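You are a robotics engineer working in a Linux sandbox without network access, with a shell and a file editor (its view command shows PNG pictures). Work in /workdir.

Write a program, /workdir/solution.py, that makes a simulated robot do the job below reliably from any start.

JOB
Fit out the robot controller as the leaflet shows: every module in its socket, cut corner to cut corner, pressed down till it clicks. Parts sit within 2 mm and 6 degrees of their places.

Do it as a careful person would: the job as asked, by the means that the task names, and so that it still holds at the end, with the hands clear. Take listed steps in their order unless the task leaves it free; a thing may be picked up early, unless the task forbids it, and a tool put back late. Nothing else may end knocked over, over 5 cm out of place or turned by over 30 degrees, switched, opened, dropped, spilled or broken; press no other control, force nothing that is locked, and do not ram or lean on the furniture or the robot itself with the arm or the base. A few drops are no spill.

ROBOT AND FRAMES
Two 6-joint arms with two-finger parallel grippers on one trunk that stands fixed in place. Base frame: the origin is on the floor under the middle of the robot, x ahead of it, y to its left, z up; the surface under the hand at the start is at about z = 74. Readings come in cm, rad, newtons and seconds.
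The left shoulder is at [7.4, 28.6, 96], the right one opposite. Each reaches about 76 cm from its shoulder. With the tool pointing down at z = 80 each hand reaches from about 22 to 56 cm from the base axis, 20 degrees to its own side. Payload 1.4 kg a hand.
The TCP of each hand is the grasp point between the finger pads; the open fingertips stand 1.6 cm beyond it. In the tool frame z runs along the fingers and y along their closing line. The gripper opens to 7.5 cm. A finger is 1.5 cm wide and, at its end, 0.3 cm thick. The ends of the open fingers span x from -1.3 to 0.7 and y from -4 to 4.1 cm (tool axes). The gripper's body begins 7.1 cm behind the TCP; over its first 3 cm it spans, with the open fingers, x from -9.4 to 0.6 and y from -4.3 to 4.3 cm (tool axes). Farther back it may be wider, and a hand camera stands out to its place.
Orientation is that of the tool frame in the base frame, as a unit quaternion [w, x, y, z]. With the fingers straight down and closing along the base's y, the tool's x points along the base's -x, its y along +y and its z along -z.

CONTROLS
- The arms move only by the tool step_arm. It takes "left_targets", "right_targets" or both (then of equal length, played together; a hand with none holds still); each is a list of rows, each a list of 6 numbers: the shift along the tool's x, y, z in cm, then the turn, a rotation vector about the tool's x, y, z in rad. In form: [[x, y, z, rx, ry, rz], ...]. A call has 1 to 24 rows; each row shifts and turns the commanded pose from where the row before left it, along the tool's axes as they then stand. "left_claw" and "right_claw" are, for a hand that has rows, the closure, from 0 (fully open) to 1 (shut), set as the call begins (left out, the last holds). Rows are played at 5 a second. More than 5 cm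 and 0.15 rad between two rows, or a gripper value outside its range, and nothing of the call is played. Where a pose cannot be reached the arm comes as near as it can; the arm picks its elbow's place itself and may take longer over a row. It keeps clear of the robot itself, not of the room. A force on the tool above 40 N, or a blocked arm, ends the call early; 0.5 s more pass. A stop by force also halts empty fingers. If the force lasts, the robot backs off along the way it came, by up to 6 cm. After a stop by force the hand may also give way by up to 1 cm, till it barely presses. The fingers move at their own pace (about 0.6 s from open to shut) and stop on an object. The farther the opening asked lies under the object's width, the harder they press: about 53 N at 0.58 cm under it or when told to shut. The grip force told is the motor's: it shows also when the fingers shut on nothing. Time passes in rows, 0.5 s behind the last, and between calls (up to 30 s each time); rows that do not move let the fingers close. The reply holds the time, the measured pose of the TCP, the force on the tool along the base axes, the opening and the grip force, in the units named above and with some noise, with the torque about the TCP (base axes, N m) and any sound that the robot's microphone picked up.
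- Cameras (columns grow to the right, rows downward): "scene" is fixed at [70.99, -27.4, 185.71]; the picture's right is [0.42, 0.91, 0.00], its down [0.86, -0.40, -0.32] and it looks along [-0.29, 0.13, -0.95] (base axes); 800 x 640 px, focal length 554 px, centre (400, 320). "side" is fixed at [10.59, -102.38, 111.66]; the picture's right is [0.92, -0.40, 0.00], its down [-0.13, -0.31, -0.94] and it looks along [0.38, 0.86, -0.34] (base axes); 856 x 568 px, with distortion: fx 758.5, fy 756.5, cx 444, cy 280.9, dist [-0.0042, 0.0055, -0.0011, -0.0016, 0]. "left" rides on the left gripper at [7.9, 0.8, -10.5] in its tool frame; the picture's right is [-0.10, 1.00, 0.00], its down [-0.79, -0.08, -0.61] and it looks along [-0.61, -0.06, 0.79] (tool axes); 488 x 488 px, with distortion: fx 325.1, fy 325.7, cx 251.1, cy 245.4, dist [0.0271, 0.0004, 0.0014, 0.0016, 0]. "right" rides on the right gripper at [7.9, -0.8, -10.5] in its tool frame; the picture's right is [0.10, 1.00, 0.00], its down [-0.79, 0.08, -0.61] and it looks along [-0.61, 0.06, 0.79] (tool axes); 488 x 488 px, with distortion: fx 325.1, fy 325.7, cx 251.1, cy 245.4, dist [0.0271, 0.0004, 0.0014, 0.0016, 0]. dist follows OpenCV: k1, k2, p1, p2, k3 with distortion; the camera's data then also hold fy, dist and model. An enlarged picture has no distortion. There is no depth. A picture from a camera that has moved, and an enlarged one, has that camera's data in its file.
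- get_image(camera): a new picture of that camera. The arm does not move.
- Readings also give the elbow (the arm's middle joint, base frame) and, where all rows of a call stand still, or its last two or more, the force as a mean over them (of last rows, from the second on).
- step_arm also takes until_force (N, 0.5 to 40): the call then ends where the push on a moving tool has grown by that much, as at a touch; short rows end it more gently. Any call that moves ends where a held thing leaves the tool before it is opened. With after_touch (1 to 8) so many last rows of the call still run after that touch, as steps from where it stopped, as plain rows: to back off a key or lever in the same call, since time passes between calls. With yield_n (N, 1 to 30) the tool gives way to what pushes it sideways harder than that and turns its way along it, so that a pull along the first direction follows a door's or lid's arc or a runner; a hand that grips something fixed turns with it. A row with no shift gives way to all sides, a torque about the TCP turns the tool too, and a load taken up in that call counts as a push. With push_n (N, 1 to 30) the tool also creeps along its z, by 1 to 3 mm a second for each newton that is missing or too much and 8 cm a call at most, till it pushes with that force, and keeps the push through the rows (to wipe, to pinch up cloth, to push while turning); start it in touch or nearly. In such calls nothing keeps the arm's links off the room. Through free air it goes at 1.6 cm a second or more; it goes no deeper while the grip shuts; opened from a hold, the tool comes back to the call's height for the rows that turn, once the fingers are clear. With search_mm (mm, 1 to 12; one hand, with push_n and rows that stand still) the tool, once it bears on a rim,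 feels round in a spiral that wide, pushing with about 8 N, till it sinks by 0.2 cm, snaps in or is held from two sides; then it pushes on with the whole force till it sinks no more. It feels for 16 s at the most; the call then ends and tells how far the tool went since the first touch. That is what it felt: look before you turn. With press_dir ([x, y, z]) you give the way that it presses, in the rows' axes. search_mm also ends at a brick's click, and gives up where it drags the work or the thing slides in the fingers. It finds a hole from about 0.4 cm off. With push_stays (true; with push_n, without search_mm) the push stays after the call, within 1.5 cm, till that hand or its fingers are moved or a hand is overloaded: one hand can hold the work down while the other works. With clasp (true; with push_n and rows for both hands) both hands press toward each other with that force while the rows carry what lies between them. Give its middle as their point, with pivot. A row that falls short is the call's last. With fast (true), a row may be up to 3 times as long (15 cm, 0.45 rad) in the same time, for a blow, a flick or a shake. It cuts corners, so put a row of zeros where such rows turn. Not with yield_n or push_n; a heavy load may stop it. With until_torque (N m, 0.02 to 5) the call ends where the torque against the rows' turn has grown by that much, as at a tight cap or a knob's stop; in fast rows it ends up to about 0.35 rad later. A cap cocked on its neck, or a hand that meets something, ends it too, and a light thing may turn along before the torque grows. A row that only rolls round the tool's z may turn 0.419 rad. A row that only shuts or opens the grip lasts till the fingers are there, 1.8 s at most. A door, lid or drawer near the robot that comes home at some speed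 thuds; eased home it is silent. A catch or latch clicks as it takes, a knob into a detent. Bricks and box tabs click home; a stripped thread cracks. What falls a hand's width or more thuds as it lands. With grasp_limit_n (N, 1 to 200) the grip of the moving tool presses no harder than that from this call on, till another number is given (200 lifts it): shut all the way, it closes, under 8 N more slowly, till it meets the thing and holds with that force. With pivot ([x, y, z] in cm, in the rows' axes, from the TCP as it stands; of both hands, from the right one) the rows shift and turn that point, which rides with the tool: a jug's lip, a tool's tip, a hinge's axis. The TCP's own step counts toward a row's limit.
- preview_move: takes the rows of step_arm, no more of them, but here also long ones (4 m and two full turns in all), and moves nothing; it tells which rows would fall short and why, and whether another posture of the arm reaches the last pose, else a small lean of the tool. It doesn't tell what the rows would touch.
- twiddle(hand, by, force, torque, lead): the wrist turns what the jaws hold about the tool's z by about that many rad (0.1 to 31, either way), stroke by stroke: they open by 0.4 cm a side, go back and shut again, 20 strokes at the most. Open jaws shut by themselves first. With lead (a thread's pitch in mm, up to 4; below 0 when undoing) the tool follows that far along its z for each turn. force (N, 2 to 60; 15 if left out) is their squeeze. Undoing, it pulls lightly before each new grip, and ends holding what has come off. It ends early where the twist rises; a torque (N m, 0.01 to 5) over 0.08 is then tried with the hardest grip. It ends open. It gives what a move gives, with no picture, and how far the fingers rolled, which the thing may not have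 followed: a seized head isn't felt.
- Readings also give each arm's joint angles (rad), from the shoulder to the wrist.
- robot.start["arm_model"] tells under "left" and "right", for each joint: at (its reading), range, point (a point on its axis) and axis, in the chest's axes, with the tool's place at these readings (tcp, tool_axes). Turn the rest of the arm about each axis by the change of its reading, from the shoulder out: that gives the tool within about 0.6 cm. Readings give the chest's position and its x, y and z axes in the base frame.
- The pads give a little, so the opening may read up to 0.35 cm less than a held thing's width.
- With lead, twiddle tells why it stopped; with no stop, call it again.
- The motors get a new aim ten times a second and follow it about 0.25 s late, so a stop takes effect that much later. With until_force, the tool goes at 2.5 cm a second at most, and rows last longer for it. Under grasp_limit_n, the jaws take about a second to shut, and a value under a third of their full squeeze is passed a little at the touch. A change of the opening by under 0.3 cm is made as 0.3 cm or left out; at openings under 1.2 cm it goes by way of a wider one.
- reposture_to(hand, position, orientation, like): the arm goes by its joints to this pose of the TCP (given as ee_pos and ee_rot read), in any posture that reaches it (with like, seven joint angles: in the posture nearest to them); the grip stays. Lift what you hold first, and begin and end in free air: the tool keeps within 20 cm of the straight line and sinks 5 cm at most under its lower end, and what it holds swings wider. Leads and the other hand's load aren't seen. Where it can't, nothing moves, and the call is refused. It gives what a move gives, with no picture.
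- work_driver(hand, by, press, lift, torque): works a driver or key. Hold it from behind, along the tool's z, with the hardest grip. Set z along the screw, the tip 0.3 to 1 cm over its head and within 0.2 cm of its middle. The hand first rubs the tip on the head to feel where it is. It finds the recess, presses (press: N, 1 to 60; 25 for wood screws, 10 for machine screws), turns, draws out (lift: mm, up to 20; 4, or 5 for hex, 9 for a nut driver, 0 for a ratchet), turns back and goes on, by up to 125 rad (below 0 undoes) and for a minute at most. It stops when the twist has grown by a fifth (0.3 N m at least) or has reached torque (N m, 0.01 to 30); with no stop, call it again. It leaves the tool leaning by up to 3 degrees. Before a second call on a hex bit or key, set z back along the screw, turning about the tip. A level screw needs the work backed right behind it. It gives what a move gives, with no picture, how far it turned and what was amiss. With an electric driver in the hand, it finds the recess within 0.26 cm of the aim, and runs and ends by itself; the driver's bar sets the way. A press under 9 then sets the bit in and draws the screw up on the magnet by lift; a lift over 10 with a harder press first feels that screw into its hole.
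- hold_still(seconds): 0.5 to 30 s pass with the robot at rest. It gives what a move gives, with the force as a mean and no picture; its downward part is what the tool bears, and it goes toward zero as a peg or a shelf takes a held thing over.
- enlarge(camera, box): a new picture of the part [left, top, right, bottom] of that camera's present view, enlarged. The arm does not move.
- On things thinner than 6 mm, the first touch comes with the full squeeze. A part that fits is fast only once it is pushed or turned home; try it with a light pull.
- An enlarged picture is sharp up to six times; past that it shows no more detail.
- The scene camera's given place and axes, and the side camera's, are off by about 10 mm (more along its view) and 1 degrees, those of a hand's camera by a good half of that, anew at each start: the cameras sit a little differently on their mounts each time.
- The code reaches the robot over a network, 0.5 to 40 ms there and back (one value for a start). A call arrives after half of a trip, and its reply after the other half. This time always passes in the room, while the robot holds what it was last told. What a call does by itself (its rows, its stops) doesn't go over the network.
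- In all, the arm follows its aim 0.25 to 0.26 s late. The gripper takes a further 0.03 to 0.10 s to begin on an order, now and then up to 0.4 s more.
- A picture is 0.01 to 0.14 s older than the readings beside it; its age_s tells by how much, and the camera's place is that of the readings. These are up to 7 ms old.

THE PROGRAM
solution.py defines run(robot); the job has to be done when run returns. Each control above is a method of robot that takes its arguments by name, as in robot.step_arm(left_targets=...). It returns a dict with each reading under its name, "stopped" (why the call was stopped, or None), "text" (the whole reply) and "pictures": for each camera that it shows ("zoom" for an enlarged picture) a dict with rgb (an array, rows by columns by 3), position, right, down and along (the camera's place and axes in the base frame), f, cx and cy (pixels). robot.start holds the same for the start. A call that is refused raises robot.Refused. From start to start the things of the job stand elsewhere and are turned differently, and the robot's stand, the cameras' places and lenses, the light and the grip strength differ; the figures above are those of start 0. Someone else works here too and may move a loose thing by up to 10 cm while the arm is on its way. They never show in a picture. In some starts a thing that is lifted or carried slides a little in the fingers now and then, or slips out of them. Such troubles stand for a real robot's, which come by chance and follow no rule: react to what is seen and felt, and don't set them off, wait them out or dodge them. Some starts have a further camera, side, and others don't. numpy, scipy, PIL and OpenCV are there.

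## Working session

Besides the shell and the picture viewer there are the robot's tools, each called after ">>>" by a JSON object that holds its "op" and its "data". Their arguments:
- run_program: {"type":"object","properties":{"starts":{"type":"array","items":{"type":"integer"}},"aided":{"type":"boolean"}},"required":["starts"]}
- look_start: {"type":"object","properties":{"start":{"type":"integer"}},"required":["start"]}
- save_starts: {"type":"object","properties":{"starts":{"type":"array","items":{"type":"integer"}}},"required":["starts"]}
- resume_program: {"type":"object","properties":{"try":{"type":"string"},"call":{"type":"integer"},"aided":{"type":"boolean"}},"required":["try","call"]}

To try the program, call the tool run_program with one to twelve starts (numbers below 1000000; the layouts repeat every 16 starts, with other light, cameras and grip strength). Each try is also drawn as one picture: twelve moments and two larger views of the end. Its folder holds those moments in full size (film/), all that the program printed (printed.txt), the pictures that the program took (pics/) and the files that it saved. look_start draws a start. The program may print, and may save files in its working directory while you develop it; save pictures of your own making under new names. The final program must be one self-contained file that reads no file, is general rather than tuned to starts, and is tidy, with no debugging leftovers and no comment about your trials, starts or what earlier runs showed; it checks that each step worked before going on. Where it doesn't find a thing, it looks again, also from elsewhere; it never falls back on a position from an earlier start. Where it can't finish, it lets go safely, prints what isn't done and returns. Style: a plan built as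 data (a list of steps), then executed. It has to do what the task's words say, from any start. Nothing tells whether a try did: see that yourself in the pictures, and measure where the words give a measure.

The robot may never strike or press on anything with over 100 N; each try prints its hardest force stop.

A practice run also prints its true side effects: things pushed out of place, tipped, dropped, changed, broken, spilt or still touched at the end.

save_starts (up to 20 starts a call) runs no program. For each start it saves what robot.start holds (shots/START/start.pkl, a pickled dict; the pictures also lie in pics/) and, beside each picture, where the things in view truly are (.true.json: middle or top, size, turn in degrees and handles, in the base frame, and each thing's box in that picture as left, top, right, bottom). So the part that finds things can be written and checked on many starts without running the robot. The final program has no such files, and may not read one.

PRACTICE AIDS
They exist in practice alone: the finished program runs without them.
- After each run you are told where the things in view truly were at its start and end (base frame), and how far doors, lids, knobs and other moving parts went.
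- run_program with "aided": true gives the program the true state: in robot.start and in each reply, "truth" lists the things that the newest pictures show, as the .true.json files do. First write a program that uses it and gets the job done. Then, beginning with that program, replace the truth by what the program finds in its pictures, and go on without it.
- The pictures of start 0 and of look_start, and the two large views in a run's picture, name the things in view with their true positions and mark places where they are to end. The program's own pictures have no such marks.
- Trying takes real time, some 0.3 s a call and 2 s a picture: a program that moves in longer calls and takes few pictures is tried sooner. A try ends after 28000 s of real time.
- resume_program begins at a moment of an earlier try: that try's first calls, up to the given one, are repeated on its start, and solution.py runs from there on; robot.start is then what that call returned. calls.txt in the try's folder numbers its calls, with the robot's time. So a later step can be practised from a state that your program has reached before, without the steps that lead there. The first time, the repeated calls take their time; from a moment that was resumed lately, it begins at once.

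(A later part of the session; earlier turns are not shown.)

```bash
cd /workdir && ls && ls dev src && wc -l src/*.py
```

```text
dev
pics
runs
shots
solution.py
src
start0
v
dev:
__pycache__
a1.py
a2.py
a3.py
a4.py
a5.py
b0.py
b1.py
b2.py
b3.py
ba.py
ba2.py
board.npy
build.py
c1.py
d1.py
d2.py
ed.py
em.pkl
em.py
em2.py
em3.py
em4.py
em5.py
f1.py
f2.py
f3.py
f4.py
fits.pkl
flips.pkl
fx.pkl
g1.py
h1.py
helds.py
hooks.py
k1.py
k2.py
k3.py
k4.py
k5.py
k6.py
kin0.py
l1.py
l2.py
layouts.pkl
layouts.py
lib.py
m1.py
mont.py
near_index.pkl
p1.py
pr.py
pr2.py
prof.py
q1.py
r1.py
r2.py
r3.py
r4.py
r5.py
r6.py
seg.sh
snaps.py
src_018
state.py
sum.sh
t1.py
t_block.py
t_first.py
t_press.py
t_r.py
t_survey.py
t_w.py
trueboard.pkl

src:
10_geometry.py
20_arms.py
30_views.py
32_gripper.py
35_models.py
40_finding.py
45_space.py
50_planning.py
55_hand.py
60_cell.py
65_seeking.py
70_handling.py
80_job.py
   128 src/10_geometry.py
   153 src/20_arms.py
   225 src/30_views.py
    55 src/32_gripper.py
   128 src/35_models.py
   268 src/40_finding.py
    82 src/45_space.py
   299 src/50_planning.py
   232 src/55_hand.py
   267 src/60_cell.py
    99 src/65_seeking.py
   230 src/70_handling.py
    95 src/80_job.py
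  2261 total
```

```bash
cd /workdir && cat src/10_geometry.py src/20_arms.py src/30_views.py src/32_gripper.py
```

```text
import functools
import itertools
import math
from dataclasses import dataclass

import cv2
import numpy as np
from scipy.optimize import least_squares, linear_sum_assignment
from scipy.spatial import ConvexHull
from scipy.spatial.transform import Rotation

# ---------------------------------------------------------------- geometry

DEG = math.pi / 180
EX, EY, EZ = np.eye(3)


def rot(vector):
    return Rotation.from_rotvec(np.asarray(vector, float)).as_matrix()


def rotvec(matrix):
    return Rotation.from_matrix(matrix).as_rotvec()


def frame(turn=None, place=None):
    """A 4 x 4 pose, or a stack of them."""
    turn = np.eye(3) if turn is None else np.asarray(turn, float)
    place = np.zeros(3) if place is None else np.asarray(place, float)
    pose = np.zeros(np.broadcast_shapes(turn.shape[:-2], place.shape[:-1]) + (4, 4))
    pose[..., :3, :3], pose[..., :3, 3], pose[..., 3, 3] = turn, place, 1
    return pose


def shift(vector):
    return frame(None, vector)


def inv(pose):
    back = np.swapaxes(pose[..., :3, :3], -1, -2)
    return frame(back, -(back @ pose[..., :3, 3:])[..., 0])


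def apply(pose, points):
    return points @ np.swapaxes(pose[..., :3, :3], -1, -2) + (
        pose[:3, 3] if pose.ndim == 2 else pose[..., None, :3, 3])


def motion(six):
    """The pose for a shift (cm) and a rotation vector (rad)."""
    return frame(rot(six[3:6]), six[:3])


def six_of(pose):
    return np.concatenate([pose[:3, 3], rotvec(pose[:3, :3])])


def adjoint(pose):
    """Carries a small motion from a frame's own axes to those in which its pose is given."""
    turn = pose[:3, :3]
    return np.block([[turn, np.cross(pose[:3, 3], turn.T).T], [np.zeros((3, 3)), turn]])


def apart(a, b):
    """Distance (cm) and angle (degrees) between two poses."""
    d = six_of(inv(a) @ b)
    return float(np.linalg.norm(d[:3])), float(np.linalg.norm(d[3:]) / DEG)


def between(a, b, part):
    turn = rotvec(a[:3, :3].T @ b[:3, :3])
    return frame(a[:3, :3] @ rot(turn * part), a[:3, 3] * (1 - part) + b[:3, 3] * part)


def unit(v):
    return v / (np.linalg.norm(v, axis=-1, keepdims=True) + 1e-12)


def turn_onto(a, b):
    """The least turn that takes one direction into another."""
    axis = np.cross(a, b)
    return rot(unit(axis) * math.atan2(np.linalg.norm(axis), a @ b))


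class Solid:
    """A convex body: its corners, face planes and edges."""

    def __init__(self, points):
        points = np.asarray(points, float)
        hull = ConvexHull(points)
        planes = []
        for plane in hull.equations:
            if not any(np.allclose(plane, other, atol=1e-6) for other in planes):
                planes.append(plane)
        self.corners = points[hull.vertices]
        self.normals, self.offsets = np.array(planes)[:, :3], np.array(planes)[:, 3]
        self.middle = self.corners.mean(0)
        self.radius = np.linalg.norm(self.corners - self.middle, axis=1).max()
        on = np.abs(self.corners @ self.normals.T + self.offsets) < 1e-5
        self.faces = [np.flatnonzero(column) for column in on.T]
        self.edges = []
        for i, j in itertools.combinations(range(len(planes)), 2):
            ends = np.flatnonzero(on[:, i] & on[:, j])
            if len(ends) == 2:
                self.edges.append((*self.corners[ends], i, j))

    def gap(self, points):
        """How far points lie outside (never overrated); negative inside."""
        return (points @ self.normals.T + self.offsets).max(-1)

    def hides(self, eye, points, margin=0.0):
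        """Whether the body, grown by margin, cuts the sight lines from eye to points."""
        start = self.normals @ eye + self.offsets - margin
        rate = (points - eye) @ self.normals.T
        rate = np.where(np.abs(rate) < 1e-9, 1e-9, rate)
        cut = -start / rate
        enter = np.where(rate < 0, cut, 0).max(-1)
        leave = np.where(rate > 0, cut, 1).min(-1)
        return np.maximum(enter, 0) < np.minimum(leave, 1)

    def skin(self, spacing):
        """Points along all edges."""
        lines = [np.linspace(a, b, int(np.linalg.norm(b - a) / spacing) + 2) for a, b, _, _ in self.edges]
        return np.unique(np.round(np.vstack(lines), 4), axis=0)


def box(low, high):
    return Solid(list(itertools.product(*zip(low, high))))

# ---------------------------------------------------------------- the arms

HANDS = ("left", "right")
SIDE = {"left": 1, "right": -1}
SHOULDER = {hand: np.array([6.0, 30.0 * side, 96.0]) for hand, side in SIDE.items()}
JOINT_LOW = np.array([-2.58309, -1.53589, 0.03491, -1.53589, 0.03491, -2.05949])
JOINT_HIGH = np.array([3.01942, 2.05949, 3.05433, 1.53589, 3.10669, 2.05949])
JOINT_STIFFNESS = np.array([80.0, 80, 80, 10, 10, 10])
UPPER_ARM, FOREARM, FOREARM_RISE = 26.4, math.hypot(24.5, 6.0), math.atan2(6.0, 24.5)
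DOWN = np.diag([-1.0, 1.0, -1.0])
LINK_SHIFTS = ((2, 0, 0), (0, 0, UPPER_ARM), (24.5, 0, 6), (0, 0, -7.4), (0, 0, 0))
JOINT_AXES = (2, 1, 1, 1, 0, 2)
JOINT_ZERO = np.array([0, 0, 1, 1, 1, 0]) * math.pi / 2
FLANGE_TO_TCP = frame(DOWN, (-4.4, 0, -16.63))
STRAIGHTEST = 14 * DEG


def spin(axis, angle):
    """Turns about a coordinate axis, for an array of angles."""
    angle = np.asarray(angle, float)
    turn, (i, j) = np.zeros(angle.shape + (3, 3)), ((axis + 1) % 3, (axis + 2) % 3)
    turn[..., axis, axis] = 1
    turn[..., i, i] = turn[..., j, j] = np.cos(angle)
    turn[..., j, i], turn[..., i, j] = np.sin(angle), -np.sin(angle)
    return turn


def joint_signs(hand):
    return np.array([-SIDE[hand], 1, 1, 1, SIDE[hand], SIDE[hand]])


def link_frames(hand, joints):
    """The frames of the six links and of the tool."""
    angles = (np.asarray(joints) - JOINT_ZERO) * joint_signs(hand)
    frames = [frame(spin(2, angles[..., 0]), SHOULDER[hand])]
    for index, offset in enumerate(LINK_SHIFTS, 1):
        frames.append(frames[-1] @ frame(spin(JOINT_AXES[index], angles[..., index]), offset))
    return frames + [frames[-1] @ FLANGE_TO_TCP]


def forward(hand, joints):
    return link_frames(hand, joints)[-1]


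def inverse(hand, pose, straightest=0.0):
    """Joint angles for tool poses. Out of reach, the elbow keeps a bend of straightest."""
    axes, side = pose[..., :3, :3], SIDE[hand]
    wrist = pose[..., :3, 3] - 4.4 * axes[..., 0] - 16.63 * axes[..., 2] - SHOULDER[hand]
    bearing = np.arctan2(wrist[..., 1], wrist[..., 0])
    c, s = np.cos(bearing)[..., None], np.sin(bearing)[..., None]
    out, across, up = (axes[..., 0, :] * c + axes[..., 1, :] * s, axes[..., 1, :] * c - axes[..., 0, :] * s,
                       axes[..., 2, :])
    tilt = np.arctan2(out[..., 2], -up[..., 2])
    far = np.hypot(wrist[..., 0], wrist[..., 1]) - 2 - 7.4 * np.sin(tilt)
    high = wrist[..., 2] + 7.4 * np.cos(tilt)
    span = np.hypot(far, high)
    bend = np.arccos(np.clip((span ** 2 - UPPER_ARM ** 2 - FOREARM ** 2) / (2 * UPPER_ARM * FOREARM), -1, 1))
    bend = np.maximum(bend, straightest)
    lift = np.arctan2(far, high) - np.arctan2(FOREARM * np.sin(bend), UPPER_ARM + FOREARM * np.cos(bend))
    ahead = out * np.cos(tilt)[..., None] + up * np.sin(tilt)[..., None]
    return np.stack([-side * bearing, lift, bend + FOREARM_RISE, math.pi - tilt - lift - bend - FOREARM_RISE,
                     math.pi / 2 + side * np.arcsin(np.clip(across[..., 2], -1, 1)),
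                     side * np.arctan2(-ahead[..., 1], -ahead[..., 0])], -1)


def joint_screws(hand, frames):
    """Each joint's axis and a point on it."""
    axes = [frames[j][..., :3, JOINT_AXES[j]] * sign for j, sign in enumerate(joint_signs(hand))]
    return np.stack(axes, -2), np.stack([link[..., :3, 3] for link in frames[:6]], -2)


def weight_torques(hand, joints):
    """Roughly what the links' weight does to each joint (N m)."""
    frames = link_frames(hand, joints)
    axes, points = joint_screws(hand, frames)
    masses = ((1, 1.2, (0, 0, 13)), (2, 1.0, (12, 0, 5)), (3, 0.45, (5, 0, -5)), (4, 0.4, (0, 0, 0)),
              (5, 0.7, (0, 0, -6)))
    total = 0
    for link, mass, middle in masses:
        lever = (frames[link] @ (*middle, 1))[..., None, :3] - points
        total = total + np.sum(np.cross(lever, -0.0981 * mass * EZ) * axes, -1) * (np.arange(6) <= link)
    return total


class Kinematics:
    """Where the tool truly is at given joint readings, learnt from what the hand's camera sees.

    The errors are a shifted base, a shifted tool, an offset in each joint and a sag under the arm's weight.
    """

    SLACK = np.array([2, 2, 1, 0.006, 0.006, 0.03] + [0.3] * 3 + [0.02] * 3 + [0.06] * 6 + [0.004] * 3 + [0.02] * 3)
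    FLOOR = np.diag(np.array([0.07] * 3 + [0.003] * 3) ** 2)

    def __init__(self, hand):
        self.hand, self.errors, self.sightings = hand, np.zeros(24), []

    def parts(self, errors):
        base = shift(SHOULDER[self.hand]) @ motion(errors[:6]) @ shift(-SHOULDER[self.hand])
        return base, motion(errors[6:12]), errors[12:18], errors[18:]

    def tool(self, joints, errors=None, torques=None):
        base, tip, offsets, sag = self.parts(self.errors if errors is None else errors)
        torques = weight_torques(self.hand, joints) if torques is None else torques
        return base @ forward(self.hand, joints + offsets + sag * torques) @ tip

    def joints(self, pose, straightest=-1.0, rough=False):
        """The readings at which the tool truly has this pose."""
        base, tip, offsets, sag = self.parts(self.errors)
        ideal = inv(base) @ pose @ inv(tip)
        slip = offsets + sag * weight_torques(self.hand, np.array([0, 0.9, 1.0, 0.8, 1.57, 0]))
        true = inverse(self.hand, ideal, max(0.0, straightest + slip[2]))
        if not rough:
            slip = offsets + sag * weight_torques(self.hand, true - slip)
        return true - slip

    def ends(self, joints):
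        """The least and the greatest readings that the joints allow. The wrist's end nears as the elbow straightens."""
        offsets, unknown = self.errors[12:18], 0 if self.sightings else 5 * DEG
        straight = np.clip((50 * DEG + FOREARM_RISE - joints[..., 2:3]) / (30 * DEG), 0, 1)
        return (JOINT_LOW - np.minimum(offsets, 0) + unknown,
                JOINT_HIGH - np.maximum(offsets, 0) - unknown - straight * np.eye(6)[3] * 5 * DEG)

    def allowed(self, joints):
        low, high = self.ends(joints)
        return np.clip(joints, low + DEG, high - DEG)

    def strain(self, joints, margin=0.0):
        """A cost for a posture that is near the arm's limits, infinite beyond them."""
        bend, lean = joints[..., 2] - FOREARM_RISE, np.abs(joints[..., 4] - math.pi / 2)
        low, high = self.ends(joints)
        spare = np.minimum(joints - low, high - joints).min(-1)
        cost = np.clip(2 - bend / (18 * DEG), 0, 2) + np.clip(1 - spare / (10 * DEG), 0, 1) + 0.3 * lean
        usable = (bend > STRAIGHTEST + 3 * DEG + margin) & (spare > 3 * DEG + margin) & (lean < 66 * DEG - margin)
        return np.where(usable & (bend < 135 * DEG) & (np.abs(joints[..., 0]) < 110 * DEG), cost, np.inf)

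    def learn(self, joints, tool, spread):
        """Take in one sighting of the tool's pose, with its covariance in the tool's axes."""
        self.sightings.append((joints, tool, np.linalg.inv(np.linalg.cholesky(spread + self.FLOOR))))
        joints, tools, scales = map(np.array, zip(*self.sightings))
        torques = weight_torques(self.hand, joints)

        def misses(errors):
            off = inv(self.tool(joints, errors, torques)) @ tools
            return (scales @ np.hstack([off[:, :3, 3], rotvec(off[:, :3, :3])])[..., None])[..., 0]

        for turn in range(4):
            miss = misses(self.errors)
            slope = np.stack([(misses(self.errors + step) - miss).ravel() for step in np.eye(24) * 1e-5], 1) / 1e-5
            trust = 1 / (1 + np.sum(miss ** 2, 1) / 30) if turn or len(miss) > 8 else np.ones(len(miss))
            weighted = slope.T * np.repeat(trust, 6)
            self.errors = self.errors - np.linalg.solve(weighted @ slope + np.diag(self.SLACK ** -2),
                                                        weighted @ miss.ravel() + self.errors / self.SLACK ** 2)

# ---------------------------------------------------------------- pictures and edge fitting


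def camera_pose(picture):
    axes = np.stack([picture["right"], picture["down"], picture["along"]], 1).astype(float)
    left, _, right = np.linalg.svd(axes)
    return frame(left @ right, picture["position"])


class View:
    """A picture freed of distortion, with the pose of its camera."""

    def __init__(self, picture, pose=None):
        rgb = np.asarray(picture["rgb"])
        self.f, self.cx, self.cy = float(picture["f"]), picture["cx"] - 0.5, picture["cy"] - 0.5
        if picture.get("dist") is not None:
            lens = np.array([[self.f, 0, self.cx], [0, picture.get("fy", self.f), self.cy], [0, 0, 1]])
            plain = np.array([[self.f, 0, self.cx], [0, self.f, self.cy], [0, 0, 1]])
            maps = cv2.initUndistortRectifyMap(lens, np.array(picture["dist"], float), None, plain,
                                               rgb.shape[1::-1], cv2.CV_32FC1)
            rgb = cv2.remap(rgb, *maps, cv2.INTER_CUBIC, borderMode=cv2.BORDER_REPLICATE)
        self.rgb = rgb
        self.image = cv2.GaussianBlur(rgb.astype(np.float32), (0, 0), 0.7)
        self.size = np.array(rgb.shape[1::-1])
        self.pose = camera_pose(picture) if pose is None else pose
        self.blockers = []

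    def pixels(self, seen):
        depth = np.maximum(seen[..., 2:], 1e-3)
        return seen[..., :2] / depth * self.f + (self.cx, self.cy)

    def project(self, points):
        return self.pixels(apply(inv(self.pose), np.asarray(points, float)))

    def rays(self, pixels):
        pixels = np.asarray(pixels, float)
        flat = (pixels - (self.cx, self.cy)) / self.f
        return np.concatenate([flat, np.ones_like(flat[..., :1])], -1) @ self.pose[:3, :3].T

    def on_level(self, pixels, height):
        rays = self.rays(pixels)
        return self.pose[:3, 3] + rays * (height - self.pose[2, 3]) / rays[..., 2:]

    def inside(self, pixels, border=3):
        return np.all((pixels >= border) & (pixels <= self.size - 1 - border), -1)

    def colours(self, pixels, image=None):
        flat = pixels.reshape(len(pixels), -1, 2).astype(np.float32)
        found = cv2.remap(self.image if image is None else image, flat[..., 0], flat[..., 1],
                          cv2.INTER_LINEAR, borderMode=cv2.BORDER_REPLICATE)
        return found.reshape(pixels.shape[:-1] + (-1,))

    def open_to(self, points):
        """Which points (base frame) lie in the picture with nothing known in front of them."""
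        seen = apply(inv(self.pose), points)
        free = (seen[:, 2] > 1) & self.inside(self.pixels(seen))
        for solid, pose, margin in self.blockers:
            if free.any():
                back = inv(pose)
                free[free] = ~solid.hides(apply(back, self.pose[:3, 3]), apply(back, points[free]), margin)
        return free


def zoom_box(view, point, half):
    """The part of a picture that shows half cm around a point."""
    seen = apply(inv(view.pose), point)
    span = view.size / view.size.min() * np.clip(view.f * half / seen[2], view.size.min() / 12, view.size.min() / 2)
    middle = np.clip(view.pixels(seen), span, view.size - span)
    return [int(round(edge)) for edge in (*(middle - span), *(middle + span))]


@dataclass
class Marks:
    """Points on the edges of a model. side points to the lighter side, where that is known."""
    points: np.ndarray
    ways: np.ndarray
    sides: np.ndarray
    weights: np.ndarray
    lines: np.ndarray

    def __getitem__(self, which):
        return Marks(self.points[which], self.ways[which], self.sides[which], self.weights[which],
                     self.lines[which])

    def __len__(self):
        return len(self.points)


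def marks_along(lines, spacing):
    """Marks for lines given as (start, end, lighter side or None, weight)."""
    parts = []
    for index, (a, b, side, weight) in enumerate(lines):
        count = max(1, round(np.linalg.norm(b - a) / spacing))
        along = (np.arange(count)[:, None] + 1) / (count + 1)
        side = np.zeros(3) if side is None else side
        parts.append((a + (b - a) * along, np.tile(unit(b - a), (count, 1)), np.tile(side, (count, 1)),
                      np.full(count, float(weight)), np.full(count, index)))
    return Marks(*map(np.concatenate, zip(*parts)))


def image_marks(view, marks, pose):
    """Marks in the camera's frame, their pixels, and the edges' normals in the picture."""
    relative = inv(view.pose) @ pose
    seen = apply(relative, marks.points)
    pixels = view.pixels(seen)
    tangent = unit(view.pixels(apply(relative, marks.points + 0.01 * marks.ways)) - pixels)
    normal = tangent[:, ::-1] * (-1, 1)
    lighter = np.sum((view.pixels(apply(relative, marks.points + 0.01 * marks.sides)) - pixels) * normal, 1)
    return seen, pixels, np.where(lighter[:, None] < 0, -normal, normal)


def nearest_edges(view, marks, pixels, normal, reach):
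    """For each mark the offset (pixels) to the likeliest edge within reach, and that edge's contrast."""
    step = 1.0 if reach > 4 else 0.5
    count = int(math.ceil(reach / step)) + 2
    across = np.arange(-count, count + 1) * step
    tangent = normal[:, ::-1] * (1, -1)
    taps = (pixels[:, None, None] + across[None, :, None, None] * normal[:, None, None]
            + np.array([-3, -1.5, 0, 1.5, 3])[None, None, :, None] * tangent[:, None, None])
    colour = view.colours(taps).mean(2)
    change = (colour[:, 2:] - colour[:, :-2]) / step
    signed = np.any(marks.sides != 0, 1)[:, None]
    slope = np.where(signed, np.maximum(change.mean(-1), 0), np.sqrt((change ** 2).mean(-1)))
    before, middle, after, across = slope[:, :-2], slope[:, 1:-1], slope[:, 2:], across[2:-2]
    contrast = middle / (colour[:, 2:-2].mean(-1) + 14)
    liking = np.minimum(contrast, 0.25 + 0.1 * contrast) * np.exp(-(across / reach) ** 2)
    liking = liking * ((middle >= before) & (middle > after))
    best = np.arange(len(pixels)), liking.argmax(1)
    bow = np.minimum(before[best] - 2 * middle[best] + after[best], -1e-9)
    fine = np.clip(0.5 * (before[best] - after[best]) / bow, -0.5, 0.5)
    return across[best[1]] + fine * step, np.where(liking[best] > 0, contrast[best], 0)


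@dataclass
class Fit:
    pose: np.ndarray
    support: float = 0.0
    count: int = 0
    spread: np.ndarray = None


def visible_marks(view, model, pose):
    marks = model.marks(apply(inv(pose), view.pose[:3, 3]), view.f)
    return marks[view.open_to(apply(pose, marks.points))]


def fit_edges(views, model, pose, slack, reaches=(10, 6, 3, 2), expected=None):
    """Refine a model's pose on the edges in pictures.

    slack gives how far the pose may stray from expected, along and about the model's axes.
    """
    expected = pose if expected is None else expected
    slack = np.asarray(slack, float)
    stiffness = np.diag(slack ** -2.0) if slack.ndim == 1 else np.linalg.inv(slack)
    result = Fit(pose)
    for reach in reaches:
        rows, misses, weights, nominal = [], [], [], []
        for view in views:
            marks = visible_marks(view, model, pose)
            if len(marks) < 4:
                continue
            seen, pixels, normal = image_marks(view, marks, pose)
            miss, strength = nearest_edges(view, marks, pixels, normal, reach)
            slope = np.column_stack([normal, -np.sum(normal * seen[:, :2], 1) / seen[:, 2]])
            slope = (slope * view.f / seen[:, 2:]) @ (inv(view.pose) @ pose)[:3, :3]
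            rows.append(np.hstack([slope, np.cross(marks.points, slope)]))
            misses.append(miss)
            weights.append(marks.weights * np.clip((strength - 0.015) / 0.06, 0, 1))
            nominal.append(marks.weights)
        if not rows:
            return Fit(pose)
        rows, misses, weights, nominal = map(np.concatenate, (rows, misses, weights, nominal))
        drift, step = six_of(inv(expected) @ pose), np.zeros(6)
        for width in (1.0, 0.6, 0.4, 0.3, 0.3):
            scale = max(0.7, width * reach * 0.7)
            trust = weights / (1 + ((misses - rows @ step) / scale) ** 2) ** 2 / (2 * scale) ** 2
            normal_matrix = rows.T @ (rows * trust[:, None]) + stiffness
            step = np.linalg.solve(normal_matrix, rows.T @ (trust * misses) - stiffness @ drift)
        pose = pose @ motion(step)
        agree = weights * np.exp(-0.5 * ((misses - rows @ step) / 1.0) ** 2)
        result = Fit(pose, float(agree.sum() / nominal.sum()), len(rows), np.linalg.inv(normal_matrix))
    return result


def slide_search(view, model, poses, reach, keep=1):
    """Slide the model over the picture by up to reach pixels, from each of several poses.

    Gives (score, pose) for the best places; the slide is taken as a shift across the line of sight.
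    """
    shrink = max(1, int(round(reach / 30)))
    small = cv2.resize(np.log(view.image + 14), None, fx=1 / shrink, fy=1 / shrink, interpolation=cv2.INTER_AREA)
    gx, gy = (cv2.Sobel(small, cv2.CV_32F, *order) / 4 for order in ((1, 0), (0, 1)))
    span, maps = int(reach / shrink) + 1, {}

    def response(heading, signed):
        if (heading, signed) not in maps:
            change = gx * math.cos(heading * math.pi / 8) + gy * math.sin(heading * math.pi / 8)
            total = np.sqrt((gx ** 2 + gy ** 2).mean(-1))
            along = np.maximum(change.mean(-1), 0) if signed else np.sqrt((change ** 2).mean(-1))
            level = np.minimum(along, 0.2) / 0.2 * (along / (total + 0.01)) ** 4
            level = cv2.GaussianBlur(cv2.dilate(level.astype(np.float32), np.ones((3, 3))), (0, 0), 0.8)
            maps[heading, signed] = np.pad(level, span)
        return maps[heading, signed]

    found = []
    for pose in poses:
        marks = visible_marks(view, model, pose)
        if len(marks) < 8:
            continue
        marks = marks[::max(1, len(marks) // 250)]
        seen, pixels, normal = image_marks(view, marks, pose)
        cells = np.clip((pixels + 0.5) // shrink, 0, np.array(small.shape[1::-1]) - 1).astype(int)
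        headings = np.round(np.arctan2(normal[:, 1], normal[:, 0]) * 8 / math.pi).astype(int)
        total = np.zeros((2 * span + 1,) * 2, np.float32)
        for (u, v), heading, signed, weight in zip(cells, headings, np.any(marks.sides != 0, 1), marks.weights):
            level = response(heading % (16 if signed else 8), bool(signed))
            total += weight * level[v:v + 2 * span + 1, u:u + 2 * span + 1]
        total /= marks.weights.sum()
        for _ in range(keep):
            v, u = np.unravel_index(total.argmax(), total.shape)
            slide = np.array([u - span, v - span, 0]) * shrink * np.median(seen[:, 2]) / view.f
            found.append((float(total[v, u]), shift(view.pose[:3, :3] @ slide) @ pose))
            total[max(0, v - 4):v + 5, max(0, u - 4):u + 5] = 0
    return sorted(found, key=lambda pair: -pair[0])

# ---------------------------------------------------------------- the gripper, in the tool's axes

WIDEST = 7.5
TIP, FRONT = 1.6, 0.7
# Level by level: z, the x of the finger's flank, and the finger's thickness.
FINGER = np.array([(1.6, -0.4, 0.25), (0.6, -1.3, 0.43), (-0.3, -2.0, 0.59), (-1.1, -2.6, 0.73), (-2.3, -3.6, 1.25),
                   (-3.5, -4.6, 1.75), (-4.3, -5.6, 2.1), (-4.9, -6.6, 2.3)])
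FINGER_SOLIDS = [Solid([(x, y, z) for z, flank, thick in levels for x in (FRONT, flank) for y in (0, thick * side)])
                 for side in (1, -1) for levels in (FINGER[:4], np.vstack([FINGER[3:], (-6.6, -9.3, 2.6)]))]
PALM = box((-9.4, -7, -12), (1.2, 7, -5.9))


def gripper_blockers(tool, opening):
    sides = (1, 1, -1, -1)
    fingers = [(solid, tool @ shift(EY * side * opening / 2), 0.12) for solid, side in zip(FINGER_SOLIDS, sides)]
    return fingers + [(PALM, tool, 0.2)]


def finger_points(opening):
    """Points that outline the fingers."""
    half = [(x, opening / 2 + y * thick, z) for z, flank, thick in FINGER[:6]
            for x, y in ((FRONT, 1), (flank, 0.5), ((FRONT + flank) / 2, 0.9), (FRONT, 0))[:2 + (z < 0) + (z < -2)]]
    return np.vstack([half, np.multiply(half, (1, -1, 1))])


def body_points(opening):
    """Points that outline the rest of the hand, camera included."""
    wide = max(4.2, opening / 2 + 2.4)
    rails = [(x, y, z) for x, z in ((FRONT, -6.4), (-9.3, -5.6)) for y in np.linspace(-wide, wide, 5)]
    rails += [(x, y, z) for x, z in ((FRONT, -8.8), (-9.3, -8.8), (-8.8, -11.3)) for y in (-4.2, -1.4, 1.4, 4.2)]
    roots = [(x, y * (opening / 2 + out), z) for y in (1, -1)
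             for x, out, z in ((FRONT, 2.3, -4.9), (-2.5, 2.3, -4.9), (-5.6, 1, -4.3), (-7.4, 1, -5.1))]
    camera = [(x, y, z) for x, z in ((8.9, -10.2), (10.4, -11.8), (8.9, -13.3)) for y in (-1.4, 1.4)]
    return np.array(rails + roots + camera + [(3, 0, -11.4), (5.5, 0, -11.4), (7.5, 0, -11.2)])


class FingerModel:
    """The outline of the fingers as the hand's camera sees it."""

    OUTER = ((0.27, 1.6), (0.74, -1.1), (2.06, -4.2))
    FLANK = ((FRONT, 1.6), (-0.4, 1.6), (-0.78, 1.2), (-1.32, 0.6), (-1.8, 0.0), (-3.73, -3.0))

    def __init__(self, opening):
        lines = []
        for side in (1, -1):
            y = side * opening / 2
            outer = [np.array([FRONT, y + side * thick, z]) for thick, z in self.OUTER]
            flank = [np.array([x, y, z]) for x, z in self.FLANK]
            lines += [(a, b, side * EY, 1) for a, b in zip(outer, outer[1:])]
            lines += [(a, b, -side * EY, 1) for a, b in zip(flank, flank[1:])] + [(flank[0], outer[0], EZ, 3)]
        self.all_marks = marks_along(lines, 0.2)

    def marks(self, eye, focal):
        return self.all_marks
```

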